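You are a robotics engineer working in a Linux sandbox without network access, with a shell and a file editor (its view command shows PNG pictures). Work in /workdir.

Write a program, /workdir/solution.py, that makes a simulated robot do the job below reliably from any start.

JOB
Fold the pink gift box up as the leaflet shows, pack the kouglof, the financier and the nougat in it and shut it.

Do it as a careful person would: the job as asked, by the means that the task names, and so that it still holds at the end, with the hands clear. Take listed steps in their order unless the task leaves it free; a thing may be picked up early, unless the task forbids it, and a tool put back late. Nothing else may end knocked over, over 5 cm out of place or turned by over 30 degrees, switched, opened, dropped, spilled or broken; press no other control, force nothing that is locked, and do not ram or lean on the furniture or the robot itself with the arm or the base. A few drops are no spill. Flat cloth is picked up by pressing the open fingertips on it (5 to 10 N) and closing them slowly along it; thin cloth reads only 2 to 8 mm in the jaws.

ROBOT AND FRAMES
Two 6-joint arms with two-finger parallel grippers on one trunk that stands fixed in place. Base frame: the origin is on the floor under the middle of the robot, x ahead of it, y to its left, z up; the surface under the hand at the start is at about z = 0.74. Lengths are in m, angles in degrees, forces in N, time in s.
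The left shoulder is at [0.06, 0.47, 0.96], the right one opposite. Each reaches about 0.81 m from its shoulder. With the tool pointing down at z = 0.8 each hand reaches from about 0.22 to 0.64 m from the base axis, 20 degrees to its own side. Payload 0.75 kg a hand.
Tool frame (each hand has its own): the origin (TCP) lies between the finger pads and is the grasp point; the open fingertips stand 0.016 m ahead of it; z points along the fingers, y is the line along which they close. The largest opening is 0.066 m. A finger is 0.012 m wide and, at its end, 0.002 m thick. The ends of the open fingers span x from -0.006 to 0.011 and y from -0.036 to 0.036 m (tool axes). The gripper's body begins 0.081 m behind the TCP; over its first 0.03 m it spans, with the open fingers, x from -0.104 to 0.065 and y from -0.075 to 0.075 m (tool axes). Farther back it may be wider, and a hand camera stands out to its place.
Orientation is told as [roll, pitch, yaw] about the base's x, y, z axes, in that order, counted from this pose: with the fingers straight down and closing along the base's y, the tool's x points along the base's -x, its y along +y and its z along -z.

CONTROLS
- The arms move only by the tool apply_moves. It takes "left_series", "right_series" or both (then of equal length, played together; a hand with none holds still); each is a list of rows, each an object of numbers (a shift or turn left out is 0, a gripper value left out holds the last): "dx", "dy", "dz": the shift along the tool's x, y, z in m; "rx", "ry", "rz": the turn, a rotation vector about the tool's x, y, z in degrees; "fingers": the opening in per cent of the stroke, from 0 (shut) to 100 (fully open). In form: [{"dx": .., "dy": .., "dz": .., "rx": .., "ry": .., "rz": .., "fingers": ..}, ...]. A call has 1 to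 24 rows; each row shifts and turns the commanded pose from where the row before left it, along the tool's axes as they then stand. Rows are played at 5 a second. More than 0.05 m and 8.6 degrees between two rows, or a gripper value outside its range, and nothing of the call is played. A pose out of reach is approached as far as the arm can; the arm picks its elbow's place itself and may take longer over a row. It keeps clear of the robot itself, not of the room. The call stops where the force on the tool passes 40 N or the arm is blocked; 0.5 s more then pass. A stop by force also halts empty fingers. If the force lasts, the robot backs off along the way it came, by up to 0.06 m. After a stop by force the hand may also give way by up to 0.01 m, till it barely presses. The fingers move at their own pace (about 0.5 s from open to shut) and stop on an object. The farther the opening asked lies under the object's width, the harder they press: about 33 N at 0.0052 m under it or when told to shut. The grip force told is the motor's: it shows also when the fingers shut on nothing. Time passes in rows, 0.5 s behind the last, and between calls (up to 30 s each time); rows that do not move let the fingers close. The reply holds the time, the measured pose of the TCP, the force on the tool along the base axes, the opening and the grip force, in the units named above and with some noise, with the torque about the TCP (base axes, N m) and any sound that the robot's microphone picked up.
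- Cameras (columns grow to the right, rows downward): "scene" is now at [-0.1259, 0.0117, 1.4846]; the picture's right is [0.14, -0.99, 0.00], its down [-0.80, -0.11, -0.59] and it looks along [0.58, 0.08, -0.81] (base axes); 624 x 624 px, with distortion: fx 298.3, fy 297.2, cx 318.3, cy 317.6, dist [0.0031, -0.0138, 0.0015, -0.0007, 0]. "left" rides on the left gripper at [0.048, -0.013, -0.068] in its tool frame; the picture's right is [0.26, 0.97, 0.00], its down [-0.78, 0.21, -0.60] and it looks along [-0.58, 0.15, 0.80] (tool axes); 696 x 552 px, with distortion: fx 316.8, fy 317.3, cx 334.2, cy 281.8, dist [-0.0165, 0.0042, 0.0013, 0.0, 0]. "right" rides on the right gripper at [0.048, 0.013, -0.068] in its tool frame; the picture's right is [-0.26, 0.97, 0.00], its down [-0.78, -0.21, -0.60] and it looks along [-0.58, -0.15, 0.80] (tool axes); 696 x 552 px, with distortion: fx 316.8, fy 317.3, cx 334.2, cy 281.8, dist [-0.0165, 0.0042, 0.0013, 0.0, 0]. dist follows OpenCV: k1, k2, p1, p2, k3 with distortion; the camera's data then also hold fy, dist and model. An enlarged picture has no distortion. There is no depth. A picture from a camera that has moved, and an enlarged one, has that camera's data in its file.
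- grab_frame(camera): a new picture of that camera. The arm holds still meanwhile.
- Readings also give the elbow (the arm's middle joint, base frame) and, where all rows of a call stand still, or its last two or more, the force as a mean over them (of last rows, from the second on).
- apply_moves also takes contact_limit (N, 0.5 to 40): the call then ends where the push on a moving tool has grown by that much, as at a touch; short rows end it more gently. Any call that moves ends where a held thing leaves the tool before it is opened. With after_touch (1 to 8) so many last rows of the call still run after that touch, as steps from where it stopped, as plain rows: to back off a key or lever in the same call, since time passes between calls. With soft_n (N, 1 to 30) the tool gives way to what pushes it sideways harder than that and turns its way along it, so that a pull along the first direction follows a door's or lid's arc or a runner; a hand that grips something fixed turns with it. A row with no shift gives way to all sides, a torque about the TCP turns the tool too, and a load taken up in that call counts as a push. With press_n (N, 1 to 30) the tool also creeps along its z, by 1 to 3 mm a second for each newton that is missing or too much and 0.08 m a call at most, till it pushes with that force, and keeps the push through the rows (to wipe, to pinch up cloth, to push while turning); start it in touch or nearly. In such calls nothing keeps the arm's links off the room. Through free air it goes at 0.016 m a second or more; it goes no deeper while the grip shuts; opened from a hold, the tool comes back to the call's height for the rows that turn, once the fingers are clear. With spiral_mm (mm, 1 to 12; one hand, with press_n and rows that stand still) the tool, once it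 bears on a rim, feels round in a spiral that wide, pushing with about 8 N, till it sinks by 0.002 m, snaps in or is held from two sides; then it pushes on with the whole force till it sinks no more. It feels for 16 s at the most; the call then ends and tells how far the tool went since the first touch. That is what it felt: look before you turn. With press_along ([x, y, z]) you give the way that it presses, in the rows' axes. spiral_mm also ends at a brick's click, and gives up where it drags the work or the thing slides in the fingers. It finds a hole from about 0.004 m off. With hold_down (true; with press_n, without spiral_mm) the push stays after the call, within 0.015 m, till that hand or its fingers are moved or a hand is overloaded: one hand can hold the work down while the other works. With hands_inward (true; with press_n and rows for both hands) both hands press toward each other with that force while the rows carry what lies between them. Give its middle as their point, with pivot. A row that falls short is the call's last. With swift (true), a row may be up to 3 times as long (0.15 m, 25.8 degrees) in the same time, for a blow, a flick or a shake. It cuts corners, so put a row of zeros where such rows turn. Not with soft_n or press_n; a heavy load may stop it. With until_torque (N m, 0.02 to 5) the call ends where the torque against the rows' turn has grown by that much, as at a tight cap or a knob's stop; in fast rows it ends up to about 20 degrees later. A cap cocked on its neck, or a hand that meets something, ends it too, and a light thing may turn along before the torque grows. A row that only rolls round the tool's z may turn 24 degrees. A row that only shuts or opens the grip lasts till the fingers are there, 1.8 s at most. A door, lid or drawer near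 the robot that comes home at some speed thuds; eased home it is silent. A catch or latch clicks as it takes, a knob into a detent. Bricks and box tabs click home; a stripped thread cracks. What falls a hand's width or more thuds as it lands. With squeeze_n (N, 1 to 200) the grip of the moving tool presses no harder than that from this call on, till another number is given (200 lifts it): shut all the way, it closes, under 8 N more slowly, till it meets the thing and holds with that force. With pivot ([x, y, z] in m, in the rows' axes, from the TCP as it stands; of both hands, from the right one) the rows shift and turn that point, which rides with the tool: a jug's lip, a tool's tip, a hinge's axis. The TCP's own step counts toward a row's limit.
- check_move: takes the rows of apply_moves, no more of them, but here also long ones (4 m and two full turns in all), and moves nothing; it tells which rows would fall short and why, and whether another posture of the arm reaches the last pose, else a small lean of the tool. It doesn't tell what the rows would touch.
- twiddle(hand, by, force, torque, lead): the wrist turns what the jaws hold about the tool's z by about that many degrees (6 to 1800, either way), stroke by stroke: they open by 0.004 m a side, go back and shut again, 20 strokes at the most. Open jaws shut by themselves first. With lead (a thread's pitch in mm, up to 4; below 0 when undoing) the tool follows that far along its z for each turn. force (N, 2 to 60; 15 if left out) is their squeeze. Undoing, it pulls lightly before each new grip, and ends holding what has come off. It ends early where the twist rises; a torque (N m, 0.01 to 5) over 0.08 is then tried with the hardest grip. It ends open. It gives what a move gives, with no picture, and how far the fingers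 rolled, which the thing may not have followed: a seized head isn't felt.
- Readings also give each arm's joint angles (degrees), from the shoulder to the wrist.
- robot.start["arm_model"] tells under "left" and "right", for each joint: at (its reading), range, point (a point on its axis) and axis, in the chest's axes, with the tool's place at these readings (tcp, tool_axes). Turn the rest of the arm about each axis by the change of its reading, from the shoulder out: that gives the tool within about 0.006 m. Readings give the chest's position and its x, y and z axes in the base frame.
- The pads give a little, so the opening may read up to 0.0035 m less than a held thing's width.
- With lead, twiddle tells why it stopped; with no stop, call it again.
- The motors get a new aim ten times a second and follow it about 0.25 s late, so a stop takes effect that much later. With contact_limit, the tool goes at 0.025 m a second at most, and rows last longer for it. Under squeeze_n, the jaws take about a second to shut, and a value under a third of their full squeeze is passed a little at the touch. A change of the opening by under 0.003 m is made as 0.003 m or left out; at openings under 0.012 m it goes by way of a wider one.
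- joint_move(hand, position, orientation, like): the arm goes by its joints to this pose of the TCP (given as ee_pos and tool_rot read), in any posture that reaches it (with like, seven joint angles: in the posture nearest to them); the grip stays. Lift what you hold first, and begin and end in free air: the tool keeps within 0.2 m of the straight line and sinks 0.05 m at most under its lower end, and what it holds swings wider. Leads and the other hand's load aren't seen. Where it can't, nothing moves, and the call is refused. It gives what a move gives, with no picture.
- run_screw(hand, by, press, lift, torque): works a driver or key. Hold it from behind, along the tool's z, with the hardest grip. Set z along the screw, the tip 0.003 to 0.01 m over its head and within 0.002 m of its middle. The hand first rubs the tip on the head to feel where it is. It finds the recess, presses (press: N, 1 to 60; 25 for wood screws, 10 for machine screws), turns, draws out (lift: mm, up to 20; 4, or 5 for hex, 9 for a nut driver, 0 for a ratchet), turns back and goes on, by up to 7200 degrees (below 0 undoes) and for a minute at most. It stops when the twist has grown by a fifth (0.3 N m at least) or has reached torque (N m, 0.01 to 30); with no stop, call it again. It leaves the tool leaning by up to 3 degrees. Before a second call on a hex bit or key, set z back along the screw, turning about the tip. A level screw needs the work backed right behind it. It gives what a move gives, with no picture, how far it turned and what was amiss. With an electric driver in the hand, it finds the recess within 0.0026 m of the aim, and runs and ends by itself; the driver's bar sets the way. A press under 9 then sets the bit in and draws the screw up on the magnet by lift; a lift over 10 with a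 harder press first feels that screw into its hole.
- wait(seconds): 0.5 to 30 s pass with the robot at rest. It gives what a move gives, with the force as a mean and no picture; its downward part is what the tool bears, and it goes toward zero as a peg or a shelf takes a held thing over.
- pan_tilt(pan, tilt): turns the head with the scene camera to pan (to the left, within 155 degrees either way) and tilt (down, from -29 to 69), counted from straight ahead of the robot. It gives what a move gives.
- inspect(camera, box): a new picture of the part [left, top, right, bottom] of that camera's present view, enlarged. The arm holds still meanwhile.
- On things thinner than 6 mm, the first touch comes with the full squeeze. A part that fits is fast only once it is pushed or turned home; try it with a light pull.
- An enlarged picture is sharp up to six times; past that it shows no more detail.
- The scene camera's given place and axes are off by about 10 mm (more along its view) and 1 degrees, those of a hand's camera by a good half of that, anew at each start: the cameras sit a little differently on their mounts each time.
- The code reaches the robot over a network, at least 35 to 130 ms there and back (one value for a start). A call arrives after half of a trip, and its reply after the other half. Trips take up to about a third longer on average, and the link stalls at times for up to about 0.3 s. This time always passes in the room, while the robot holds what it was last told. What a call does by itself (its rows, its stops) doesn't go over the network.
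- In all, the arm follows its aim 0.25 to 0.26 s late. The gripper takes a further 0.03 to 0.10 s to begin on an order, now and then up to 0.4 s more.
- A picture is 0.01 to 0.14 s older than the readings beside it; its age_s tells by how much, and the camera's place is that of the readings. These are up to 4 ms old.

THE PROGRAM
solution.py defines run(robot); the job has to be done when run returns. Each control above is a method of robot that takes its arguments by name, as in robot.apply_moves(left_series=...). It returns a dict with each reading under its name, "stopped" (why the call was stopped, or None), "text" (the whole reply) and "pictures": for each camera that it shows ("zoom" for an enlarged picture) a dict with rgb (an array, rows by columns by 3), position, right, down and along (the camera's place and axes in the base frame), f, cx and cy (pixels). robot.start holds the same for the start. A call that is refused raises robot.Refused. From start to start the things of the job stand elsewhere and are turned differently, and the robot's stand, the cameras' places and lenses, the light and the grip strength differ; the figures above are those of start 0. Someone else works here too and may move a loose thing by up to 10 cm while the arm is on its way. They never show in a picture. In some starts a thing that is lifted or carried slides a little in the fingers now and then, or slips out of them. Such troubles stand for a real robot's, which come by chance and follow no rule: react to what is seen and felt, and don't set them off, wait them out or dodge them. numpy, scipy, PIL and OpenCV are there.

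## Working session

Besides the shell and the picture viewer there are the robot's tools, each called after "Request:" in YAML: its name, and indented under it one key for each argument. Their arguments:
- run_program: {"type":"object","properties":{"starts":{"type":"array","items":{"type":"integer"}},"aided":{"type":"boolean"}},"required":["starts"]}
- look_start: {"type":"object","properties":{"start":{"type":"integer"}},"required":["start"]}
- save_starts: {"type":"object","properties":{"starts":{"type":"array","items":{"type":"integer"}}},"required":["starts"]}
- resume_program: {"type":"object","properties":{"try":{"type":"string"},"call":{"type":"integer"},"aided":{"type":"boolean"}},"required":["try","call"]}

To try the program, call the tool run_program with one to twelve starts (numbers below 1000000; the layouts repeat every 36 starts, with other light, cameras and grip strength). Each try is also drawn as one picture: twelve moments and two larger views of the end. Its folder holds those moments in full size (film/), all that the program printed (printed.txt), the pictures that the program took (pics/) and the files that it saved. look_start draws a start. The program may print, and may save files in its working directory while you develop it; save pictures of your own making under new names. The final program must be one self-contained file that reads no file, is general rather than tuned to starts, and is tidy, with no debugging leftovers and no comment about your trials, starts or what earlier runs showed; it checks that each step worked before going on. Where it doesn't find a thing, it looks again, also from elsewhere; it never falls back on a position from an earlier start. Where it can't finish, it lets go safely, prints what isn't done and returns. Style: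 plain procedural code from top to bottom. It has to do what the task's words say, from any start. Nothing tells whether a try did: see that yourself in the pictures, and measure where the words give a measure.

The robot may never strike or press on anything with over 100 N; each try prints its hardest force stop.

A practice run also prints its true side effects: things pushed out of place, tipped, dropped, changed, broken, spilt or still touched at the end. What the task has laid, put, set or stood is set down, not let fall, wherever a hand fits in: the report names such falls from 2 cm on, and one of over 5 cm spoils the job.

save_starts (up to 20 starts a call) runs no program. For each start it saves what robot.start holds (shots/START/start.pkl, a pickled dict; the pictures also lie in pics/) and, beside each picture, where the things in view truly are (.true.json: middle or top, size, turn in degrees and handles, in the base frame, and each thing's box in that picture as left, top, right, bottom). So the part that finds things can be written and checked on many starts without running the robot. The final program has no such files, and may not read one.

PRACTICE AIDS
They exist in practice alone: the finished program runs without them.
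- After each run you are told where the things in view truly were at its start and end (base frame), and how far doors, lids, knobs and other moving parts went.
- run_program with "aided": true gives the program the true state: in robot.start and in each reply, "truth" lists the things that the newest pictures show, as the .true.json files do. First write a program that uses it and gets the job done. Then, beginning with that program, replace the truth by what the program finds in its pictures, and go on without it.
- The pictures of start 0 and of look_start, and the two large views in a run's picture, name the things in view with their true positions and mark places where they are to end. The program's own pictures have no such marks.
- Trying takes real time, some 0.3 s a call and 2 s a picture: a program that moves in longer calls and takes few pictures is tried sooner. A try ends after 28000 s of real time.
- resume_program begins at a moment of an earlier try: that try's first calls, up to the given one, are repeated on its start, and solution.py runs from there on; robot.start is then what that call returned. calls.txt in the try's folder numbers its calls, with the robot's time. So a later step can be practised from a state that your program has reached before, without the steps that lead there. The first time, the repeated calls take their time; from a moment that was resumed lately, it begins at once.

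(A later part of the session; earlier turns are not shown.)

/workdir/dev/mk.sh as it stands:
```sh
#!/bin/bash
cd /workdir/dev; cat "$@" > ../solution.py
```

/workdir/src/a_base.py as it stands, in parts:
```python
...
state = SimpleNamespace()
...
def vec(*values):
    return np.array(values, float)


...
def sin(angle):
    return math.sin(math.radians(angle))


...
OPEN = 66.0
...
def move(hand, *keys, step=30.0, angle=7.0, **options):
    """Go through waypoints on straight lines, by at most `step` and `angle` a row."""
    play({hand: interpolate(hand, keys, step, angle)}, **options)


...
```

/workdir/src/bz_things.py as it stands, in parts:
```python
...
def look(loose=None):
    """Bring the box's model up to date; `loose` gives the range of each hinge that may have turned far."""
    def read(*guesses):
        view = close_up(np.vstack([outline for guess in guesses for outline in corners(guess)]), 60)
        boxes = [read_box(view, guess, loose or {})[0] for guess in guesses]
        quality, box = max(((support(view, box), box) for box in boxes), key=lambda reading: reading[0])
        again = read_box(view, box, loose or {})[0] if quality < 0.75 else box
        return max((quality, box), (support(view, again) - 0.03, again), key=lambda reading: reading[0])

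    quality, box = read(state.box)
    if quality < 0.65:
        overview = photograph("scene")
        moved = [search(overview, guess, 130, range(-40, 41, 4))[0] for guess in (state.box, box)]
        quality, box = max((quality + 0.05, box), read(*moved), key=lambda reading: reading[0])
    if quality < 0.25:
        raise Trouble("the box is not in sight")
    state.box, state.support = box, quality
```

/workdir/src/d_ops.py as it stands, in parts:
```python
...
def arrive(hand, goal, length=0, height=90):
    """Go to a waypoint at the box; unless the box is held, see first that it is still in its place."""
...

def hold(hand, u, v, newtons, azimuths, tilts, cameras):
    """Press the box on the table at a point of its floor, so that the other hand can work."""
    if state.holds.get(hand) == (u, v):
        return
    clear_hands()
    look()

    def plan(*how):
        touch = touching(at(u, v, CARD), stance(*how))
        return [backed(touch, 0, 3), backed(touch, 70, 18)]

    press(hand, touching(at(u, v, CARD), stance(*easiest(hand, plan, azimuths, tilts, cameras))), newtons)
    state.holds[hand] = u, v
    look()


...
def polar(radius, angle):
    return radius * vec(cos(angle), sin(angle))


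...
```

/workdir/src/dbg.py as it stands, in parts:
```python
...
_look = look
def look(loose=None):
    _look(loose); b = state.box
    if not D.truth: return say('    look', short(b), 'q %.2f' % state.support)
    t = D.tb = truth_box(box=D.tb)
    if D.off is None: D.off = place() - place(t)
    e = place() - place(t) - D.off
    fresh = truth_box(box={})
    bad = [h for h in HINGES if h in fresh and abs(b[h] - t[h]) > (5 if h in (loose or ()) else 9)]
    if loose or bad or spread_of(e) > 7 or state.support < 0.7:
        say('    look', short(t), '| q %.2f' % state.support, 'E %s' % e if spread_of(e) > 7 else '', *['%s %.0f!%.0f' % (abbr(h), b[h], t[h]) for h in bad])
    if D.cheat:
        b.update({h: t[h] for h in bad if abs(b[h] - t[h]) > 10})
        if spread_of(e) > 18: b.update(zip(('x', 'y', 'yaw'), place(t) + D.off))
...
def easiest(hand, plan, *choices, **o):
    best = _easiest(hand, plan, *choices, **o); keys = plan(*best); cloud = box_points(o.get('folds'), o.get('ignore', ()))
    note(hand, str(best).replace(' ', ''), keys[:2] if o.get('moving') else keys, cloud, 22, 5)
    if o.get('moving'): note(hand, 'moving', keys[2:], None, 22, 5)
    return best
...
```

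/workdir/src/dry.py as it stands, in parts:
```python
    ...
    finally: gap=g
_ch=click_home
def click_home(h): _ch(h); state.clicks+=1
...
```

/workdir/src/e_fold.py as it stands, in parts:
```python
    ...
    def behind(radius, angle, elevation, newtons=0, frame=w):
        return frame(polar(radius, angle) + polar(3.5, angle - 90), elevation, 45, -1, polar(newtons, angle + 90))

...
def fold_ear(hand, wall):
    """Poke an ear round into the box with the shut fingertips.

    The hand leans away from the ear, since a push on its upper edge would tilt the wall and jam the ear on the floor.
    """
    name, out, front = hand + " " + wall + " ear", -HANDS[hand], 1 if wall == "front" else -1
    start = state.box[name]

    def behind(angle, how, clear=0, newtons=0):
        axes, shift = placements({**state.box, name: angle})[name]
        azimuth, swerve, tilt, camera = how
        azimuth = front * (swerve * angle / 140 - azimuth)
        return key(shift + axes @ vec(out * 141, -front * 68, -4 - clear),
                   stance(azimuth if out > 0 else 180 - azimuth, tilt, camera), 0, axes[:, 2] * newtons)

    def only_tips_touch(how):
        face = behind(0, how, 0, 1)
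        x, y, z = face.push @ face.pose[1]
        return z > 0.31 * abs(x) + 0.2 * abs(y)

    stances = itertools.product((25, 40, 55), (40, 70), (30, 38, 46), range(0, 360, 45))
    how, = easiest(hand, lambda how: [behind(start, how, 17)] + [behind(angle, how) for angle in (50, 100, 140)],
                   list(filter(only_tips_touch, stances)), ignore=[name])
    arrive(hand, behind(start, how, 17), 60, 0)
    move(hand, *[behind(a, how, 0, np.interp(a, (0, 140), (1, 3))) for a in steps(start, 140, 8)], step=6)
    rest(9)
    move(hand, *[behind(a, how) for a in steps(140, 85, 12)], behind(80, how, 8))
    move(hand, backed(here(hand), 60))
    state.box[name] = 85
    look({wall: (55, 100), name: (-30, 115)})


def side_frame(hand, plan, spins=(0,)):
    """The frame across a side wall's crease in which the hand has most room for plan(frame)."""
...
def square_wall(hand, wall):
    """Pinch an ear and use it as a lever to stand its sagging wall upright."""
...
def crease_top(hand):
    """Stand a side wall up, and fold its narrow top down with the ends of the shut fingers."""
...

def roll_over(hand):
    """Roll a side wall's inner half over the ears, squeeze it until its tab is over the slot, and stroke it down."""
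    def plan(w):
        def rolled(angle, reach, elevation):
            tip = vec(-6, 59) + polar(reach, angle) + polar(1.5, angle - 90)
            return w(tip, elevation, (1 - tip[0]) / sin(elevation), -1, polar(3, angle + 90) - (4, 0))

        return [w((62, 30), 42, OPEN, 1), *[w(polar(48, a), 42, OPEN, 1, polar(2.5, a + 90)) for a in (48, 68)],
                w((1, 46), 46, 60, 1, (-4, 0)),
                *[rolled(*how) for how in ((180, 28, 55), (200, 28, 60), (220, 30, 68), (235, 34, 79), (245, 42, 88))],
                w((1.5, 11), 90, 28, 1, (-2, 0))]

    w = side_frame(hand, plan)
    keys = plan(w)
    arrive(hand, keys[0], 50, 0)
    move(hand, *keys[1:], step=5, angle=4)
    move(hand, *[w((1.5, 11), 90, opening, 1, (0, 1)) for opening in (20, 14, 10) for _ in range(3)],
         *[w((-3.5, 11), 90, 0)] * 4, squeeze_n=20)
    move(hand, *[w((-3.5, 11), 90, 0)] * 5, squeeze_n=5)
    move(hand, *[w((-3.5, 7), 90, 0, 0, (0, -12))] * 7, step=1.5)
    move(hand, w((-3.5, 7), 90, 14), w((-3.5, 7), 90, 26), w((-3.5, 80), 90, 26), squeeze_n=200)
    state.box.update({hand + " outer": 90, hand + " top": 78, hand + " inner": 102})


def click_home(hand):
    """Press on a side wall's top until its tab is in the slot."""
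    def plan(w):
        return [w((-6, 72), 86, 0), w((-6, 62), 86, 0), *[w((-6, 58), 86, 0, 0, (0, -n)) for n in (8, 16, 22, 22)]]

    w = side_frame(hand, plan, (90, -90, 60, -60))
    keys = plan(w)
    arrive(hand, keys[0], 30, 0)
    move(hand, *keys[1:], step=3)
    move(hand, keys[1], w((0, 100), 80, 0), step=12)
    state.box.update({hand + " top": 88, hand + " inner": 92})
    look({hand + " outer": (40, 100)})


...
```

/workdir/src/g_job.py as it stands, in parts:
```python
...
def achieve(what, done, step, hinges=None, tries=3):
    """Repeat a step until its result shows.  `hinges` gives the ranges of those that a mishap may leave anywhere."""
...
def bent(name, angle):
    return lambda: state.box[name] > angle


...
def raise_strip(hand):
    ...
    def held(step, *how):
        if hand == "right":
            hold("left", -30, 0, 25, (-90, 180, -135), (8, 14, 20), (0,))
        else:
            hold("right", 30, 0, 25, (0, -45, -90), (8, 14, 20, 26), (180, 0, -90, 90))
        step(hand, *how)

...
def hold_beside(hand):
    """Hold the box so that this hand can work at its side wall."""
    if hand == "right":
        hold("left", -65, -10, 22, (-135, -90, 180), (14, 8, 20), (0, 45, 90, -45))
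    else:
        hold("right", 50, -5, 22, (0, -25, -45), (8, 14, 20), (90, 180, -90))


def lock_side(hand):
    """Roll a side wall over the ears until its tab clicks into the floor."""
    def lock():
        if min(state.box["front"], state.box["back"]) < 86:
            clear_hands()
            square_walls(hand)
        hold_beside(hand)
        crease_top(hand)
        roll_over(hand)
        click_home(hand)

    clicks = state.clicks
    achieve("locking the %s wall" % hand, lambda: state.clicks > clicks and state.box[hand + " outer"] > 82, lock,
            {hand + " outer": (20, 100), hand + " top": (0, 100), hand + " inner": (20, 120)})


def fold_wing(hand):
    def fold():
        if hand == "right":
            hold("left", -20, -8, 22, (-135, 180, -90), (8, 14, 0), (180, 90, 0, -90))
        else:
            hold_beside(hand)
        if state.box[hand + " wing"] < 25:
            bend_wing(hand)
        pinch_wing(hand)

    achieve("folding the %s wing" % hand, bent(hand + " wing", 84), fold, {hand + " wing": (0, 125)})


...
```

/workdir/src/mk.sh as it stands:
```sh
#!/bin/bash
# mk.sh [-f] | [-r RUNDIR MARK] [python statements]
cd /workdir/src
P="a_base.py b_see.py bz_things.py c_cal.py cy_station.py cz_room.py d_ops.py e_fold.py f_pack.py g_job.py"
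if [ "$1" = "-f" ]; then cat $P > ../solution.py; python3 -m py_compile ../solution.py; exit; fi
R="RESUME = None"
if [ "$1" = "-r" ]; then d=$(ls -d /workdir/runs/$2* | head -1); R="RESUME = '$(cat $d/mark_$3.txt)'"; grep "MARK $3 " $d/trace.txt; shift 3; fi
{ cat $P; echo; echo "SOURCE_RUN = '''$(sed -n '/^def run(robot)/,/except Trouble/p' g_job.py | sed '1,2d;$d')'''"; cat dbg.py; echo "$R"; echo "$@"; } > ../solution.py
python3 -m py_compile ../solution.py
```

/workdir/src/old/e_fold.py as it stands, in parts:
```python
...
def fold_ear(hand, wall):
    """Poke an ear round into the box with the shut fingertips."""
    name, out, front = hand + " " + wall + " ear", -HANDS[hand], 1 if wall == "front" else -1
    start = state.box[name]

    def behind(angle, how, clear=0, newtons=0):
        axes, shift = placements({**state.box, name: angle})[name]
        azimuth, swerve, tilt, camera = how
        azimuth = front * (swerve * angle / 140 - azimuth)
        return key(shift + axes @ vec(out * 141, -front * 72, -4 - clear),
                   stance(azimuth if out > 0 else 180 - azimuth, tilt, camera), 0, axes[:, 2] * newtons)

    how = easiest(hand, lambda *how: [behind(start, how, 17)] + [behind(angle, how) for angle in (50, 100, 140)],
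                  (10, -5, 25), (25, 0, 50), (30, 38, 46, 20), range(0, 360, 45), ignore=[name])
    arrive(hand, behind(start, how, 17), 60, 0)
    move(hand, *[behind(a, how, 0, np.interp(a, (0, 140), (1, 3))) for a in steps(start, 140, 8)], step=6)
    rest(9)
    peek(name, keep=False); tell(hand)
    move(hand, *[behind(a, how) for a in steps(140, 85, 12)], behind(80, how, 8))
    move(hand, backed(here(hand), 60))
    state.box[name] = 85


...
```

```bash
cd /workdir/src; python3 - <<'E'
def sub(f,a,b,n=1):
    s=open(f).read(); assert s.count(a)>=1,(f,a); open(f,'w').write(s.replace(a,b) if n==0 else s.replace(a,b,n))
sub('e_fold.py','''    """Poke an ear round into the box with the shut fingertips.

    The hand leans away from the ear, since a push on its upper edge would tilt the wall and jam the ear on the floor.
    """''','''    """Poke an ear round into the box with the shut fingertips."""''')
s=open('e_fold.py').read()
a=s.index('    def only_tips_touch'); b=s.index('    arrive(hand, behind(start, how, 17)')
s=s[:a]+'''    how = easiest(hand, lambda *how: [behind(start, how, 17)] + [behind(angle, how) for angle in (50, 100, 140)],
                  (25, 10, -5), (25, 50, 0), (38, 30, 46, 20), range(0, 360, 45), ignore=[name])
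'''+s[b:]
s=s.replace('-front * 68, -4 - clear','-front * 70, -4 - clear')
a=s.index('def roll_over'); b=s.index('def click_home')
s=s[:a]+'''def roll_over(hand):
    """Roll a side wall's inner half over the ears, squeeze it until its tab is over the slot, and stroke it down."""
    def plan(w):
        def rolled(angle, reach, elevation):
            tip = vec(-6, 59) + polar(reach, angle) + polar(1.5, angle - 90)
            return w(tip, elevation, (1 - tip[0]) / sin(elevation), -1, polar(3, angle + 90) - (4, 0))

        rolling = [w((62, 30), 42, OPEN, 1), *[w(polar(48, a), 42, OPEN, 1, polar(2.5, a + 90)) for a in (48, 68)],
                   w((1, 46), 46, 60, 1, (-4, 0)),
                   *[rolled(*how) for how in ((180, 28, 55), (200, 28, 60), (220, 30, 68), (235, 34, 79), (245, 42, 88))]]
        return (rolling if state.box[hand + " outer"] < 80 else [w((-3.5, 70), 90, 36)]) + [w((1.5, 11), 90, 28, 1, (-2, 0))]

    w = side_frame(hand, plan)
    keys = plan(w)
    arrive(hand, keys[0], 50, 0)
    move(hand, *keys[1:], step=5, angle=4)
    move(hand, *[w((1.5, 11), 90, opening, 1, (0, 1)) for opening in (20, 14, 10) for _ in range(3)],
         *[w((-3.5, 11), 90, 0)] * 4, squeeze_n=20)
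    move(hand, *[w((-3.5, 11), 90, 0)] * 4, *[w((-3.5, 7), 90, 0, 0, (0, -12))] * 7, step=1.5, squeeze_n=5)
    move(hand, w((-3.5, 7), 90, 14), w((-3.5, 7), 90, 26), w((-3.5, 80), 90, 26), w((10, 110), 80, 26), squeeze_n=200)
    parts = [hand + part for part in (" outer", " top", " inner")]
    state.box.update(zip(parts, (90, 80, 99)))
    look({parts[0]: (40, 92)}, dict(zip(parts, (52, 46, 68))))


'''+s[b:]
s=s.replace('''    state.box.update({hand + " top": 88, hand + " inner": 92})
    look({hand + " outer": (40, 100)})''','''    state.box.update({hand + " top": 86, hand + " inner": 93})
    look({hand + " outer": (40, 92)})''')
open('e_fold.py','w').write(s)

sub('bz_things.py','''def look(loose=None):
    """Bring the box's model up to date; `loose` gives the range of each hinge that may have turned far."""''','''def look(loose=None, *alternatives):
    """Bring the box's model up to date.

    `loose` gives the range of each hinge that may have turned far, each alternative other angles that hinges may have taken.
    """''')
sub('bz_things.py','quality, box = read(state.box)','quality, box = read(state.box, *[{**state.box, **angles} for angles in alternatives])')
sub('dbg.py','''def look(loose=None):
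    _look(loose)''','''def look(loose=None, *alt):
    _look(loose, *alt)''')
sub('d_ops.py','''def hold(hand, u, v, newtons, azimuths, tilts, cameras):''','''def hold(hand, u, v, newtons, *stances, ignore=()):''')
sub('d_ops.py','easiest(hand, plan, azimuths, tilts, cameras))), newtons)','easiest(hand, plan, *stances, ignore=ignore))), newtons)')
sub('g_job.py','''            hold("left", -30, 0, 25, (-90, 180, -135), (8, 14, 20), (0,))''','''            # The fingers stand right behind the front wall, which would else give way before its ear does.
            hold("left", -30, -36, 25, (180,), (8, 14, 20), (0,), ignore=["front"])''')
s=open('g_job.py').read()
a=s.index('def lock_side'); b=s.index('def fold_wing')
s=s[:a]+'''def lock_side(hand):
    """Roll a side wall over the ears until its tab clicks into the floor."""
    def lock():
        if not closed():
            for wall, least in (("front", 81), ("back", 84)):
                if hand == "right" and state.box[wall] < least:
                    side = "right" if state.box["right inner"] < 55 else "left"
                    hold_beside(side)
                    square_wall(side, wall)
            hold_beside(hand)
            crease_top(hand)
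        hold_beside(hand)
        roll_over(hand)
        if closed():
            click_home(hand)

    clicks, closed = state.clicks, bent(hand + " outer", 80)
    achieve("locking the %s wall" % hand, lambda: state.clicks > clicks and closed(), lock,
            {hand + " outer": (20, 92), hand + " top": (0, 100), hand + " inner": (20, 120)}, 4)


'''+s[b:]
open('g_job.py','w').write(s)
sub('dry.py','''_ch=click_home''','''_look=look
_ch=click_home''')
E
./mk.sh; timeout 550 python3 dry.py "(8,3,13,0)"
```

```text
8 ; s[310,205,-62] ; s[,380,160,-107] ; c[365,140,-93] ; c[331,110,-81] ; c[331,110,-97] ; c[315,50,-42] ; c[335,110,-85] ; (22s)
3 ; s[310,205,-62] ; s[,380,200,-112] ; c[365,210,-93] ; c[330,110,-81] ; crease_top.r:r things 5 ; c[330,110,-97] ; c[315,80,-32] ; c[335,110,-85] ; (23s)
13 ; s[310,230,-52] ; s[310,245,-62] ; s[,380,180,-112] ; c[345,180,-98] ; c[353,150,-81] ; c[343,120,-97] ; c[315,100,-42] ; c[343,130,-85] ; (21s)
0 ; s[310,205,-62] ; slide:r q2 4 ; s[,380,190,-112] ; c[355,210,-93] ; c[330,120,-81] ; crease_top.r:r things 4 ; c[330,110,-97] ; c[305,70,-52] ; pack.financier:r plat 0 ; pack.financier:move r pack plat 0 ; c[335,110,-85] ; (21s)
```

```bash
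cd /workdir/src; ./mk.sh "D.trace={'roll_over','shut_lid','bend_flap'}"
```

```text
(no output)
```

Request:
run_program:
  starts: [8,3,16,10,5,13]
  aided: true

```text
start 8: the program ran to its end; ended at 688 s after 409 calls; force stops 0; side effects: none; picture: runs/080_start8/film.png
truly, at the start (base frame, m): pink gift box middle [0.377, 0.146, 0.741], turned -91.0 degrees; kouglof middle [0.586, -0.151, 0.755], turned 110.0 degrees; pink gift box inside top [0.381, 0.146, 0.743], turned -91.0 degrees; financier middle [0.51, -0.178, 0.753], turned 110.0 degrees; nougat middle [0.435, -0.205, 0.754], turned 110.0 degrees; pink gift box front wall middle [0.297, 0.148, 0.741], turned to 0.0 degrees (shut 90.0, open 0.0); pink gift box right front ear middle [0.295, 0.021, 0.741], turned to -0.0 degrees (shut 90.0, open 0.0); pink gift box back wall middle [0.458, 0.145, 0.741], turned to -0.0 degrees (shut 90.0, open 0.0); pink gift box left front ear middle [0.3, 0.275, 0.741], turned to -0.0 degrees (shut 90.0, open 0.0); pink gift box right outer wall middle [0.374, 0.009, 0.741], turned to -0.0 degrees (shut 90.0, open 0.0); pink gift box right inner wall middle [0.373, -0.055, 0.741], turned to 0.0 degrees (shut 90.0, open 0.0); pink gift box left outer wall middle [0.38, 0.284, 0.741], turned to -0.0 degrees (shut 90.0, open 0.0); pink gift box right wall top middle [0.374, -0.023, 0.741], turned to -0.0 degrees (shut 90.0, open 0.0); pink gift box right back ear middle [0.454, 0.018, 0.741], turned to 0.0 degrees (shut 90.0, open 0.0); pink gift box left wall top middle [0.38, 0.316, 0.741], turned to -0.0 degrees (shut 90.0, open 0.0); pink gift box left back ear middle [0.458, 0.272, 0.741], turned to 0.0 degrees (shut 90.0,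 open 0.0)
truly, at the end (base frame, m): pink gift box middle [0.408, 0.133, 0.741], turned -123.0 degrees; kouglof middle [0.586, -0.151, 0.755], turned 110.0 degrees; pink gift box inside top [0.412, 0.131, 0.743], turned -123.0 degrees; financier middle [0.51, -0.178, 0.753], turned 110.0 degrees; nougat middle [0.435, -0.205, 0.754], turned 110.0 degrees; twine spool middle [0.465, -0.39, 0.757], turned 180.0 degrees; twine spool middle [0.585, -0.39, 0.757], turned 180.0 degrees; pink gift box left front ear middle [0.419, 0.278, 0.762], turned to 0.0 degrees (shut 90.0, open 0.0); pink gift box front wall middle [0.349, 0.172, 0.762], turned to 46.8 degrees (shut 90.0, open 0.0); pink gift box left outer wall middle [0.484, 0.248, 0.742], turned to 0.1 degrees (shut 90.0, open 0.0); pink gift box left wall top middle [0.502, 0.275, 0.742], turned to -1.1 degrees (shut 90.0, open 0.0); pink gift box left inner wall middle [0.519, 0.301, 0.747], turned to 12.3 degrees (shut 90.0, open 0.0); pink gift box right front ear middle [0.279, 0.065, 0.762], turned to -0.2 degrees (shut 90.0, open 0.0); pink gift box left lid wing middle [0.552, 0.18, 0.838], turned to 0.0 degrees (shut 90.0, open 0.0); gold cake dish middle [0.51, -0.178, 0.744], turned 110.0 degrees; pink gift box left back ear middle [0.531, 0.203, 0.767], turned to -18.7 degrees (shut 90.0, open 0.0)
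truly, parts that move: pink gift box front wall turns from 90 (shut) to 0 (open) degrees: 0 at the start, 0 to 86.4 on the way, 46.8 at the end; pink gift box right front ear turns from 90 (shut) to 0 (open) degrees: -0 at the start, -0.4 to 0.4 on the way, -0.2 at the end; pink gift box back wall turns from 90 (shut) to 0 (open) degrees: -0 at the start, -0 to 149.4 on the way, 77.7 at the end; pink gift box left front ear turns from 90 (shut) to 0 (open) degrees: -0 at the start, -0 to -0 on the way, 0 at the end; pink gift box right outer wall turns from 90 (shut) to 0 (open) degrees: -0 at the start, -0.1 to 0.3 on the way, -0 at the end; pink gift box right inner wall turns from 90 (shut) to 0 (open) degrees: 0 at the start, -0.1 to 34.2 on the way, 15.4 at the end; pink gift box left outer wall turns from 90 (shut) to 0 (open) degrees: -0 at the start, -1.7 to 0.5 on the way, 0.1 at the end; pink gift box right wall top turns from 90 (shut) to 0 (open) degrees: -0 at the start, -0.4 to 0.6 on the way, 0.6 at the end
#404 NOT DONE stage 3 folding the front wall did not work

start 3: the program ran to its end; ended at 378 s after 239 calls; force stops 5, the hardest at 40 N; side effects: none; picture: runs/080_start3/film.png
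truly, at the start (base frame, m): pink gift box middle [0.305, 0.18, 0.741], turned -99.0 degrees; kouglof middle [0.383, -0.097, 0.755], turned -81.0 degrees; pink gift box inside top [0.309, 0.18, 0.743], turned -99.0 degrees; financier middle [0.462, -0.085, 0.753], turned -81.0 degrees; nougat middle [0.541, -0.073, 0.754], turned -81.0 degrees; pink gift box right inner wall middle [0.274, -0.019, 0.741], turned to 0.0 degrees (shut 90.0, open 0.0); pink gift box right wall top middle [0.279, 0.012, 0.741], turned to -0.0 degrees (shut 90.0, open 0.0); gold cake dish middle [0.462, -0.085, 0.744], turned -81.0 degrees; pink gift box right back ear middle [0.364, 0.042, 0.741], turned to 0.0 degrees (shut 90.0, open 0.0); pink gift box right outer wall middle [0.284, 0.044, 0.741], turned to -0.0 degrees (shut 90.0, open 0.0); pink gift box right lid wing middle [0.445, 0.04, 0.741], turned to 0.0 degrees (shut 90.0, open 0.0); pink gift box back wall middle [0.384, 0.168, 0.741], turned to -0.0 degrees (shut 90.0, open 0.0); pink gift box left back ear middle [0.402, 0.294, 0.741], turned to 0.0 degrees (shut 90.0, open 0.0); pink gift box lid middle [0.462, 0.156, 0.741], turned to -0.0 degrees (shut 90.0, open 0.0); pink gift box left outer wall middle [0.325, 0.316, 0.741], turned to -0.0 degrees (shut 90.0, open 0.0); pink gift box right front ear middle [0.207, 0.066, 0.741], turned to -0.0 degrees (shut 90.0, open 0.0)
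truly, at the end (base frame, m): pink gift box middle [0.305, 0.204, 0.741], turned -63.0 degrees; kouglof middle [0.383, -0.097, 0.755], turned -81.0 degrees; pink gift box inside top [0.309, 0.206, 0.743], turned -63.0 degrees; financier middle [0.462, -0.085, 0.753], turned -81.0 degrees; nougat middle [0.541, -0.073, 0.754], turned -81.0 degrees; pink gift box left lid wing middle [0.331, 0.349, 0.838], turned to -1.4 degrees (shut 90.0, open 0.0); pink gift box tuck flap middle [0.421, 0.262, 0.899], turned to 15.3 degrees (shut 90.0, open 0.0); pink gift box left back ear middle [0.305, 0.344, 0.768], turned to -25.5 degrees (shut 90.0, open 0.0); pink gift box left inner wall middle [0.214, 0.383, 0.742], turned to -0.0 degrees (shut 90.0, open 0.0); pink gift box lid middle [0.383, 0.243, 0.838], turned to -35.7 degrees (shut 90.0, open 0.0); pink gift box left wall top middle [0.229, 0.355, 0.742], turned to -0.0 degrees (shut 90.0, open 0.0); pink gift box left outer wall middle [0.243, 0.326, 0.742], turned to 0.0 degrees (shut 90.0, open 0.0); twine spool middle [0.415, -0.34, 0.757], turned 180.0 degrees; pink gift box left front ear middle [0.177, 0.282, 0.742], turned to 0.0 degrees (shut 90.0, open 0.0); pink gift box back wall middle [0.353, 0.228, 0.771], turned to 85.9 degrees (shut 90.0, open 0.0); pink gift box front wall middle [0.233, 0.168, 0.742], turned to 0.1 degrees (shut 90.0, open 0.0)
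truly, parts that move: pink gift box right inner wall turns from 90 (shut) to 0 (open) degrees: 0 at the start, 0 to 0 on the way, -0 at the end; pink gift box right wall top turns from 90 (shut) to 0 (open) degrees: -0 at the start, -0 to 0.4 on the way, 0.4 at the end; pink gift box right back ear turns from 90 (shut) to 0 (open) degrees: 0 at the start, -48.6 to 0 on the way, -25 at the end; pink gift box right outer wall turns from 90 (shut) to 0 (open) degrees: -0 at the start, -0 to 0.2 on the way, -0 at the end; pink gift box right lid wing turns from 90 (shut) to 0 (open) degrees: 0 at the start, -12.3 to 0.1 on the way, -1.3 at the end; pink gift box back wall turns from 90 (shut) to 0 (open) degrees: -0 at the start, -0 to 152 on the way, 85.9 at the end; pink gift box left back ear turns from 90 (shut) to 0 (open) degrees: 0 at the start, -48.6 to 0 on the way, -25.5 at the end; pink gift box lid turns from 90 (shut) to 0 (open) degrees: -0 at the start, -51.6 to 14.9 on the way, -35.7 at the end
#149 While tipping the right inner wall up: a move was stopped: stopped in row 2 (left hand): the force on the tool passed its limit at 40 N (the readings are from after the stop); the commanded pose is now the measured one.
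#169 While tipping the right inner wall up: a move was stopped: stopped in row 4 (left hand): the force on the tool passed its limit at 40 N (the readings are from after the stop); the commanded pose is now the measured one.
#191 While tipping the right inner wall up: a move was stopped: stopped in row 4 (left hand): the force on the tool passed its limit at 40 N (the readings are from after the stop); the commanded pose is now the measured one.
#211 While tipping the right inner wall up: a move was stopped: stopped in row 4 (left hand): the force on the tool passed its limit at 40 N (the readings are from after the stop); the commanded pose is now the measured one.
#231 While tipping the right inner wall up: a move was stopped: stopped in row 4 (left hand): the force on the tool passed its limit at 40 N (the readings are from after the stop); the commanded pose is now the measured one.
#239 NOT DONE stage 3 tipping the right inner wall up did not work

start 16: the program ran to its end; ended at 768 s after 462 calls; force stops 0; side effects: none; picture: runs/080_start16/film.png
truly, at the start (base frame, m): pink gift box middle [0.381, 0.31, 0.741], turned -92.0 degrees; kouglof middle [0.471, -0.126, 0.755], turned 70.0 degrees; pink gift box inside top [0.385, 0.31, 0.743], turned -92.0 degrees; financier middle [0.396, -0.099, 0.753], turned 70.0 degrees; nougat middle [0.321, -0.072, 0.754], turned 70.0 degrees; gold cake dish middle [0.396, -0.099, 0.744], turned 70.0 degrees; pink gift box right inner wall middle [0.375, 0.109, 0.741], turned to 0.0 degrees (shut 90.0, open 0.0); pink gift box right wall top middle [0.376, 0.14, 0.741], turned to -0.0 degrees (shut 90.0, open 0.0); pink gift box front wall middle [0.301, 0.312, 0.741], turned to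 0.0 degrees (shut 90.0, open 0.0); pink gift box right outer wall middle [0.377, 0.173, 0.741], turned to -0.0 degrees (shut 90.0, open 0.0); pink gift box right front ear middle [0.298, 0.185, 0.741], turned to -0.0 degrees (shut 90.0, open 0.0); pink gift box left front ear middle [0.305, 0.44, 0.741], turned to -0.0 degrees (shut 90.0, open 0.0); pink gift box back wall middle [0.462, 0.308, 0.741], turned to -0.0 degrees (shut 90.0, open 0.0); pink gift box right back ear middle [0.456, 0.181, 0.741], turned to 0.0 degrees (shut 90.0, open 0.0); pink gift box left outer wall middle [0.385, 0.448, 0.741], turned to -0.0 degrees (shut 90.0, open 0.0); twine spool middle [0.415, -0.29, 0.757], turned 180.0 degrees
truly, at the end (base frame, m): pink gift box middle [0.34, 0.157, 0.741], turned -80.0 degrees; kouglof middle [0.471, -0.126, 0.755], turned 70.0 degrees; pink gift box inside top [0.344, 0.157, 0.743], turned -80.0 degrees; financier middle [0.396, -0.099, 0.753], turned 70.0 degrees; nougat middle [0.321, -0.072, 0.754], turned 70.0 degrees; pink gift box left lid wing middle [0.42, 0.29, 0.835], turned to 0.0 degrees (shut 90.0, open 0.0); pink gift box left inner wall middle [0.307, 0.353, 0.751], turned to 19.9 degrees (shut 90.0, open 0.0); pink gift box left front ear middle [0.261, 0.272, 0.768], turned to -8.5 degrees (shut 90.0, open 0.0); pink gift box left wall top middle [0.312, 0.324, 0.742], turned to -0.0 degrees (shut 90.0, open 0.0); pink gift box left back ear middle [0.384, 0.292, 0.766], turned to -17.0 degrees (shut 90.0, open 0.0); pink gift box left outer wall middle [0.317, 0.292, 0.742], turned to 0.0 degrees (shut 90.0, open 0.0); twine spool middle [0.415, -0.29, 0.757], turned 180.0 degrees; pink gift box tuck flap middle [0.483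, 0.181, 0.896], turned to 16.5 degrees (shut 90.0, open 0.0); pink gift box lid middle [0.44, 0.174, 0.835], turned to -24.1 degrees (shut 90.0, open 0.0); pink gift box front wall middle [0.286, 0.147, 0.77], turned to 82.0 degrees (shut 90.0, open 0.0); pink gift box back wall middle [0.4, 0.167, 0.769], turned to 73.2 degrees (shut 90.0, open 0.0)
truly, parts that move: pink gift box right inner wall turns from 90 (shut) to 0 (open) degrees: 0 at the start, 0 to 41.9 on the way, 21.2 at the end; pink gift box right wall top turns from 90 (shut) to 0 (open) degrees: -0 at the start, -0.3 to 5.2 on the way, 1 at the end; pink gift box front wall turns from 90 (shut) to 0 (open) degrees: 0 at the start, 0 to 145.6 on the way, 82 at the end; pink gift box right outer wall turns from 90 (shut) to 0 (open) degrees: -0 at the start, -0.1 to 89.4 on the way, 45.6 at the end; pink gift box right front ear turns from 90 (shut) to 0 (open) degrees: -0 at the start, -21.1 to 153.6 on the way, 91.2 at the end; pink gift box left front ear turns from 90 (shut) to 0 (open) degrees: -0 at the start, -21.1 to -0 on the way, -8.5 at the end; pink gift box back wall turns from 90 (shut) to 0 (open) degrees: -0 at the start, -0 to 149.3 on the way, 73.2 at the end; pink gift box right back ear turns from 90 (shut) to 0 (open) degrees: 0 at the start, -37.6 to 140.8 on the way, 83.2 at the end
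#386 While locking the right wall: the right arm does not reach [339.  50. 765.].
#409 While locking the right wall: the right arm does not reach [339.  51. 765.].
#433 While locking the right wall: the right arm does not reach [339.  51. 765.].
#455 While locking the right wall: the right arm does not reach [338.  51. 765.].
#462 NOT DONE stage 7 locking the right wall did not work

start 10: the program ran to its end; ended at 1374 s after 795 calls; force stops 0; side effects: none; picture: runs/080_start10/film.png
truly, at the start (base frame, m): pink gift box middle [0.218, 0.032, 0.741], turned -80.0 degrees; kouglof middle [0.492, -0.294, 0.755], turned 64.0 degrees; pink gift box inside top [0.221, 0.033, 0.743], turned -80.0 degrees; financier middle [0.42, -0.259, 0.753], turned 64.0 degrees; nougat middle [0.348, -0.224, 0.754], turned 64.0 degrees; twine spool middle [0.435, -0.44, 0.757], turned 180.0 degrees; pink gift box back wall middle [0.297, 0.046, 0.741], turned to -0.0 degrees (shut 90.0, open 0.0); pink gift box right back ear middle [0.318, -0.08, 0.741], turned to 0.0 degrees (shut 90.0, open 0.0); twine spool middle [0.315, -0.44, 0.757], turned 180.0 degrees; pink gift box right outer wall middle [0.242, -0.104, 0.741], turned to -0.0 degrees (shut 90.0, open 0.0); pink gift box lid middle [0.375, 0.06, 0.741], turned to -0.0 degrees (shut 90.0, open 0.0); pink gift box right lid wing middle [0.395, -0.057, 0.741], turned to 0.0 degrees (shut 90.0, open 0.0); pink gift box right wall top middle [0.247, -0.135, 0.741], turned to -0.0 degrees (shut 90.0, open 0.0); pink gift box right inner wall middle [0.253, -0.166, 0.741], turned to -0.0 degrees (shut 90.0, open 0.0); gold cake dish middle [0.42, -0.259, 0.744], turned 64.0 degrees; pink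 gift box tuck flap middle [0.449, 0.073, 0.741], turned to -0.0 degrees (shut 90.0, open 0.0)
truly, at the end (base frame, m): pink gift box middle [0.398, 0.11, 0.741], turned -97.0 degrees; financier middle [0.406, 0.178, 0.752], turned -176.0 degrees; twine spool middle [0.315, -0.44, 0.757], turned 180.0 degrees; twine spool middle [0.435, -0.44, 0.757], turned 180.0 degrees; slate platter middle [0.385, 0.52, 0.743], turned -90.0 degrees; pink gift box left lid wing middle [0.408, 0.202, 0.813], turned to 102.3 degrees (shut 90.0, open 0.0); pink gift box left wall top middle [0.411, 0.214, 0.799], turned to 94.7 degrees (shut 90.0, open 0.0); pink gift box left outer wall middle [0.412, 0.218, 0.771], turned to 89.6 degrees (shut 90.0, open 0.0); gold cake dish middle [0.42, -0.259, 0.744], turned 64.0 degrees; pink gift box left inner wall middle [0.411, 0.211, 0.771], turned to 84.6 degrees (shut 90.0, open 0.0); pink gift box tuck flap middle [0.344, 0.117, 0.855], turned to 46.8 degrees (shut 90.0, open 0.0); pink gift box left back ear middle [0.439, 0.211, 0.769], turned to 89.5 degrees (shut 90.0, open 0.0); pink gift box lid middle [0.409, 0.109, 0.83], turned to 51.6 degrees (shut 90.0, open 0.0); pink gift box front wall middle [0.348, 0.116, 0.77], turned to 90.8 degrees (shut 90.0, open 0.0); pink gift box back wall middle [0.449, 0.104, 0.771], turned to 91.2 degrees (shut 90.0, open 0.0)
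truly, parts that move: pink gift box back wall turns from 90 (shut) to 0 (open) degrees: -0 at the start, -0 to 148.3 on the way, 91.2 at the end; pink gift box right back ear turns from 90 (shut) to 0 (open) degrees: 0 at the start, -34.1 to 140.2 on the way, 89.4 at the end; pink gift box right outer wall turns from 90 (shut) to 0 (open) degrees: -0 at the start, -0.1 to 90.4 on the way, 89.6 at the end; pink gift box lid turns from 90 (shut) to 0 (open) degrees: -0 at the start, -47.8 to 86.3 on the way, 51.6 at the end; pink gift box right lid wing turns from 90 (shut) to 0 (open) degrees: 0 at the start, -11.8 to 172 on the way, 102.4 at the end; pink gift box right wall top turns from 90 (shut) to 0 (open) degrees: -0 at the start, -0.3 to 95 on the way, 94.7 at the end; pink gift box right inner wall turns from 90 (shut) to 0 (open) degrees: -0 at the start, -0 to 109.1 on the way, 84.5 at the end; pink gift box tuck flap turns from 90 (shut) to 0 (open) degrees: -0 at the start, -4.2 to 82.6 on the way, 46.8 at the end
#647 While packing the cakes: a move was stopped: stopped in row 6 (right hand): the held thing left the tool; the commanded pose is now the measured one.
#792 NOT DONE stage 16 the left hand finds no hold

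start 5: the program ran to its end; ended at 512 s after 402 calls; force stops 0; side effects: none; picture: runs/080_start5/film.png
truly, at the start (base frame, m): pink gift box middle [0.388, 0.157, 0.741], turned -80.0 degrees; kouglof middle [0.633, -0.145, 0.755], turned 98.0 degrees; pink gift box inside top [0.392, 0.157, 0.743], turned -80.0 degrees; financier middle [0.554, -0.155, 0.753], turned 98.0 degrees; nougat middle [0.475, -0.166, 0.754], turned 98.0 degrees; twine spool middle [0.465, -0.34, 0.757], turned 180.0 degrees; pink gift box right inner wall middle [0.422, -0.042, 0.741], turned to 0.0 degrees (shut 90.0, open 0.0); gold cake dish middle [0.554, -0.155, 0.744], turned 98.0 degrees; pink gift box right wall top middle [0.417, -0.011, 0.741], turned to -0.0 degrees (shut 90.0, open 0.0); pink gift box right front ear middle [0.332, 0.018, 0.741], turned to -0.0 degrees (shut 90.0, open 0.0); pink gift box front wall middle [0.309, 0.143, 0.741], turned to 0.0 degrees (shut 90.0, open 0.0); pink gift box right outer wall middle [0.412, 0.021, 0.741], turned to -0.0 degrees (shut 90.0, open 0.0); twine spool middle [0.585, -0.34, 0.757], turned 180.0 degrees; pink gift box left front ear middle [0.289, 0.269, 0.741], turned to -0.0 degrees (shut 90.0, open 0.0); pink gift box right back ear middle [0.488, 0.044, 0.741], turned to 0.0 degrees (shut 90.0, open 0.0); pink gift box left outer wall middle [0.365, 0.292, 0.741], turned to -0.0 degrees (shut 90.0, open 0.0)
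truly, at the end (base frame, m): pink gift box middle [0.321, 0.205, 0.742], turned -63.0 degrees; kouglof middle [0.633, -0.145, 0.755], turned 98.0 degrees; pink gift box inside top [0.324, 0.207, 0.743], turned -63.0 degrees; financier middle [0.554, -0.155, 0.753], turned 98.0 degrees; nougat middle [0.475, -0.166, 0.754], turned 98.0 degrees; pink gift box left inner wall middle [0.229, 0.384, 0.742], turned to 0.0 degrees (shut 90.0, open 0.0); pink gift box left wall top middle [0.243, 0.356, 0.742], turned to -0.0 degrees (shut 90.0, open 0.0); pink gift box left back ear middle [0.333, 0.354, 0.742], turned to 0.0 degrees (shut 90.0, open 0.0); pink gift box left outer wall middle [0.258, 0.327, 0.742], turned to 0.0 degrees (shut 90.0, open 0.0); pink gift box left lid wing middle [0.409, 0.383, 0.742], turned to 0.0 degrees (shut 90.0, open 0.0); pink gift box left front ear middle [0.192, 0.282, 0.742], turned to 0.0 degrees (shut 90.0, open 0.0); twine spool middle [0.465, -0.34, 0.757], turned 180.0 degrees; pink gift box back wall middle [0.392, 0.242, 0.742], turned to -0.0 degrees (shut 90.0, open 0.0); pink gift box lid middle [0.463, 0.277, 0.741], turned to 0.0 degrees (shut 90.0, open 0.0); pink gift box front wall middle [0.249, 0.168, 0.742], turned to 0.0 degrees (shut 90.0, open 0.0); pink gift box tuck flap middle [0.53, 0.312, 0.742], turned to 0.0 degrees (shut 90.0, open 0.0)
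truly, parts that move: pink gift box right inner wall turns from 90 (shut) to 0 (open) degrees: 0 at the start, 0 to 0 on the way, -0 at the end; pink gift box right wall top turns from 90 (shut) to 0 (open) degrees: -0 at the start, -0 to 0.3 on the way, 0.3 at the end; pink gift box right front ear turns from 90 (shut) to 0 (open) degrees: -0 at the start, -0 to -0 on the way, 0 at the end; pink gift box front wall turns from 90 (shut) to 0 (open) degrees: 0 at the start, 0 to 0 on the way, 0 at the end; pink gift box right outer wall turns from 90 (shut) to 0 (open) degrees: -0 at the start, -0 to -0 on the way, 0 at the end; pink gift box left front ear turns from 90 (shut) to 0 (open) degrees: -0 at the start, -0 to -0 on the way, 0 at the end; pink gift box right back ear turns from 90 (shut) to 0 (open) degrees: 0 at the start, 0 to 0.1 on the way, 0.1 at the end; pink gift box left outer wall turns from 90 (shut) to 0 (open) degrees: -0 at the start, -0 to -0 on the way, 0 at the end
#178 While lifting the lid: tipping the flap up did not work.
#285 While lifting the lid: tipping the flap up did not work.
#396 While lifting the lid: tipping the flap up did not work.
#402 NOT DONE stage 2 lifting the lid did not work

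start 13: the program ran to its end; ended at 887 s after 507 calls; force stops 0; side effects: none; picture: runs/080_start13/film.png
truly, at the start (base frame, m): pink gift box middle [0.455, 0.234, 0.741], turned -52.0 degrees; kouglof middle [0.574, -0.133, 0.755], turned 65.0 degrees; pink gift box inside top [0.459, 0.237, 0.743], turned -52.0 degrees; financier middle [0.502, -0.099, 0.753], turned 65.0 degrees; nougat middle [0.43, -0.064, 0.754], turned 65.0 degrees; pink gift box front wall middle [0.392, 0.185, 0.741], turned to 0.0 degrees (shut 90.0, open 0.0); pink gift box left front ear middle [0.315, 0.285, 0.741], turned to -0.0 degrees (shut 90.0, open 0.0); pink gift box left outer wall middle [0.37, 0.342, 0.741], turned to -0.0 degrees (shut 90.0, open 0.0); gold cake dish middle [0.502, -0.099, 0.744], turned 65.0 degrees; pink gift box left wall top middle [0.35, 0.368, 0.741], turned to -0.0 degrees (shut 90.0, open 0.0); pink gift box left inner wall middle [0.331, 0.392, 0.741], turned to -0.0 degrees (shut 90.0, open 0.0); pink gift box left back ear middle [0.439, 0.383, 0.741], turned to 0.0 degrees (shut 90.0, open 0.0); pink gift box back wall middle [0.519, 0.284, 0.741], turned to -0.0 degrees (shut 90.0, open 0.0); twine spool middle [0.465, -0.29, 0.757], turned 180.0 degrees; pink gift box right front ear middle [0.472, 0.085, 0.741], turned to -0.0 degrees (shut 90.0, open 0.0); pink gift box right outer wall middle [0.541, 0.126, 0.741], turned to -0.0 degrees (shut 90.0, open 0.0)
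truly, at the end (base frame, m): pink gift box middle [0.36, 0.15, 0.741], turned -70.0 degrees; kouglof middle [0.574, -0.133, 0.755], turned 65.0 degrees; pink gift box inside top [0.363, 0.151, 0.743], turned -70.0 degrees; financier middle [0.502, -0.099, 0.753], turned 65.0 degrees; nougat middle [0.43, -0.064, 0.754], turned 65.0 degrees; pink gift box left lid wing middle [0.392, 0.287, 0.845], turned to 0.0 degrees (shut 90.0, open 0.0); pink gift box left inner wall middle [0.291, 0.337, 0.751], turned to 20.1 degrees (shut 90.0, open 0.0); pink gift box left wall top middle [0.302, 0.309, 0.742], turned to -0.1 degrees (shut 90.0, open 0.0); pink gift box left back ear middle [0.373, 0.289, 0.768], turned to -17.2 degrees (shut 90.0, open 0.0); pink gift box left front ear middle [0.262, 0.249, 0.769], turned to -14.7 degrees (shut 90.0, open 0.0); pink gift box left outer wall middle [0.313, 0.279, 0.742], turned to 0.0 degrees (shut 90.0, open 0.0); pink gift box tuck flap middle [0.459, 0.186, 0.914], turned to 4.6 degrees (shut 90.0, open 0.0); pink gift box lid middle [0.432, 0.176, 0.845], turned to -19.5 degrees (shut 90.0, open 0.0); twine spool middle [0.465, -0.29, 0.757], turned 180.0 degrees; pink gift box back wall middle [0.41, 0.168, 0.771], turned to 85.2 degrees (shut 90.0, open 0.0); pink gift box front wall middle [0.311, 0.132, 0.77], turned to 89.0 degrees (shut 90.0, open 0.0)
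truly, parts that move: pink gift box front wall turns from 90 (shut) to 0 (open) degrees: 0 at the start, 0 to 149.3 on the way, 89 at the end; pink gift box left front ear turns from 90 (shut) to 0 (open) degrees: -0 at the start, -31.5 to -0 on the way, -14.7 at the end; pink gift box left outer wall turns from 90 (shut) to 0 (open) degrees: -0 at the start, -0.1 to 0.1 on the way, 0 at the end; pink gift box left wall top turns from 90 (shut) to 0 (open) degrees: -0 at the start, -0.3 to 0.3 on the way, -0.1 at the end; pink gift box left inner wall turns from 90 (shut) to 0 (open) degrees: -0 at the start, -0 to 42.7 on the way, 20.1 at the end; pink gift box left back ear turns from 90 (shut) to 0 (open) degrees: 0 at the start, -36.8 to 0.1 on the way, -17.2 at the end; pink gift box back wall turns from 90 (shut) to 0 (open) degrees: -0 at the start, -0 to 149.1 on the way, 85.2 at the end; pink gift box right front ear turns from 90 (shut) to 0 (open) degrees: -0 at the start, -31.5 to 155.7 on the way, 89.4 at the end
#164 While tipping the right inner wall up: the left arm does not reach [397. 205. 744.].
#417 While locking the right wall: the right arm does not reach [326.  64. 767.].
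#443 While locking the right wall: the right arm does not reach [326.  64. 767.].
#465 While locking the right wall: the right arm does not reach [326.  64. 767.].
#501 While locking the right wall: a move was stopped: stopped in row 2 (right hand): the arm was blocked (hand on something outside); the commanded pose is now the measured one.
#507 NOT DONE stage 7 locking the right wall did not work
```

```bash
cd /workdir/src; cat > t.sh <<'E'
#!/bin/bash
# t.sh RUN from to [width]
grep -v MARK /workdir/runs/$1/trace.txt | awk -v a=$2 -v b=$3 '$1>=a && $1<=b' | sed 's/  */ /g; s/stopped in row \([0-9]*\).*limit at/row \1/; s/(the readings.*//; s/; the commanded.*//' | cut -c1-${4:-150}
E
chmod +x t.sh; echo 5; ./t.sh 080_start5 45 180; echo 3; ./t.sh 080_start3 120 172; echo 8;  ./t.sh 080_start8 135 405
```

```text
5
 46 == 2 raise_back()
 46 slide [310. 205. -62.]
 53 pressed r[151 -3 2 e 1 -3 -2 F -1 1 19 g0]
 58 pressed l[-61 58 2 e -1 -2 -1 F 0 0 24 g0] r[151 -2 2 e 1 -2 -2 F -5 4 18 g0]
 77 pressed r[88 -25 2 e 2 -5 -1 F -0 1 20 g0]
 78 tip_up left flap
 99 look (321 205 -63) | q 0.85 
 99 tip_up left flap
 117 look (321 205 -63) | q 0.86 
 117 tip_up left flap
 137 look (321 205 -63) | q 0.85 
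 137 tip_up left flap
 158 look (321 205 -63) | q 0.84 
 158 tip_up left flap
 178 look (321 205 -63) | q 0.85 
 178 PRINT While lifting the lid: tipping the flap up did not work.
 178 withdraw
3
 125 peak (308 208 -65) back 152 lid -52 lbe -49 rbe -49 rw -11 l[-2 31 16 e -2 3 7 F -1 8 17 g46] r[88 -23 4 e 2 -4 0 F 2 -3 21 g0]
 130 look (308 208 -65) back 149 lid -48 lbe -42 rbe -42 | q 0.47 back 99!149 lid 15!-48 lbe -7!-42 rbe -32!-42 rw 0!-9
 130 == 3 raise_front()
 130 slide [ 380. 200. -112.]
 137 look (308 211 -64) back 87 lid -26 lbe -25 | q 0.63 back 100!87 lid 17!-26 lbe -7!-25
 141 look (308 211 -64) rbe -25 rw -1 | q 0.57 back 99!87 lid 17!-26
 146 pressed r[137 -24 4 e 2 -5 -1 F 2 -1 22 g0]
 146 plan l ((-85,0),35,25,-90) | box -18
 146 plan l travel | box -5
 149 STOP row 2 40 N 
 149 PRINT While tipping the right inner wall up: a move was stopped: row 2 40 N 
 149 withdraw
 157 look (309 210 -64) | q 0.63 back 99!87 lid 18!-29 lbe -7!-26
 157 slide [ 380. 200. -112.]
 160 look (309 210 -64) | q 0.63 back 99!87 lid 18!-29 lbe -7!-26
 164 look (309 210 -64) | q 0.61 back 98!87 lid 19!-29
 167 pressed r[136 -23 4 e 1 -3 -0 F 1 -2 23 g0]
 167 plan l ((-85,0),35,25,-90) | box -18
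 167 plan l travel | box -5
 169 STOP row 4 40 N 
 169 PRINT While tipping the right inner wall up: a move was stopped: row 4 40 N 
 169 withdraw
8
 135 look (310 204 -65) back 86 lid -24 rbe -19 rw -1 | q 0.88 
 135 == 3 raise_front()
 135 slide [ 380. 160. -107.]
 145 pressed r[153 -3 3 e 3 -3 -1 F 0 1 24 g0]
 151 pressed l[-36 -6 4 e -6 -1 0 F -4 -2 26 g0] r[153 -3 3 e 3 -3 -1 F -0 1 23 g0]
 164 tip_up left right inner
 189 peak (372 171 -102) back 79 lbe -19 ri 34 l[182 -35 20 e -7 -7 11 F 7 1 16 g52]
 192 look (375 182 -101) ri 16 | q 0.83 
 192 slide [ 380. 160. -107.]
 201 pressed r[159 2 3 e 9 2 -1 F 1 -1 22 g0]
 210 pressed l[-85 -4 5 e -0 -4 0 F -4 -3 23 g0] r[159 2 3 e 9 2 -1 F 1 0 21 g0]
 221 tip_up left left inner
 248 look (362 162 -105) li 12 | q 0.95 
 248 tip_up left front
 270 peak (356 161 -108) front 38 l[-98 -73 23 e -3 -2 5 F 0 -7 22 g54]
 273 look (357 160 -108) front 17 | q 0.92 
 282 pressed r[148 12 3 e 13 7 -0 F 1 -5 31 g0]
 283 fold_front
 293 peak (402 140 -123) front 57 l[18 -4 27 e -17 -5 -10 F -1 -3 1 g41] r[150 24 4 e 15 18 -0 F -1 -0 30 g0]
 298 look (402 140 -123) front 30 | q 0.84 lfe -14!0 rfe -14!0
 298 slide [ 380. 160. -107.]
 303 look (400 139 -123) | q 0.86 lfe -12!0 rfe -14!0
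 305 look (400 139 -123) | q 0.83 rfe -13!0
 310 pressed r[154 4 3 e 4 5 -1 F -0 -0 22 g0]
 316 pressed l[-85 -4 5 e -0 -4 1 F -3 -1 19 g0] r[154 4 3 e 4 5 -1 F -1 0 18 g0]
 317 look (400 139 -123) | q 0.80 rfe -13!0
 319 look (384 157 -110) | q 0.88 rfe -13!0
 329 look (383 155 -111) | q 0.92 rfe -12!0
 334 pressed r[142 18 4 e 7 12 -0 F 2 -3 23 g0]
 335 look (383 155 -111) | q 0.92 rfe -11!0
 335 fold_front
 345 peak (426 136 -126) front 59 l[16 -4 26 e -19 -5 -11 F -3 -4 -0 g41] r[143 27 4 e 8 21 -0 F 2 1 22 g0]
 350 look (426 136 -126) front 38 | q 0.80 lfe -14!0 rfe -11!-0
 350 slide [ 380. 160. -107.]
 355 look (425 136 -126) | q 0.86 lfe -13!0
 362 pressed r[155 2 3 e 4 2 -1 F 2 -1 18 g0]
 368 pressed l[-85 -4 5 e -0 -4 1 F -1 -1 21 g0] r[155 2 3 e 4 2 -1 F 0 -1 17 g0]
 388 pressed r[146 18 4 e 11 13 0 F 2 -2 26 g0]
 389 fold_front
 399 peak (409 133 -123) front 72 l[17 -6 26 e -18 -6 -11 F -3 -6 2 g41] r[147 26 4 e 12 20 0 F -1 1 23 g0]
 404 look (409 133 -123) front 47 | q 0.80 lfe -14!0 rfe -14!-0
 404 PRINT NOT DONE stage 3 folding the front wall did not work
 404 withdraw
```

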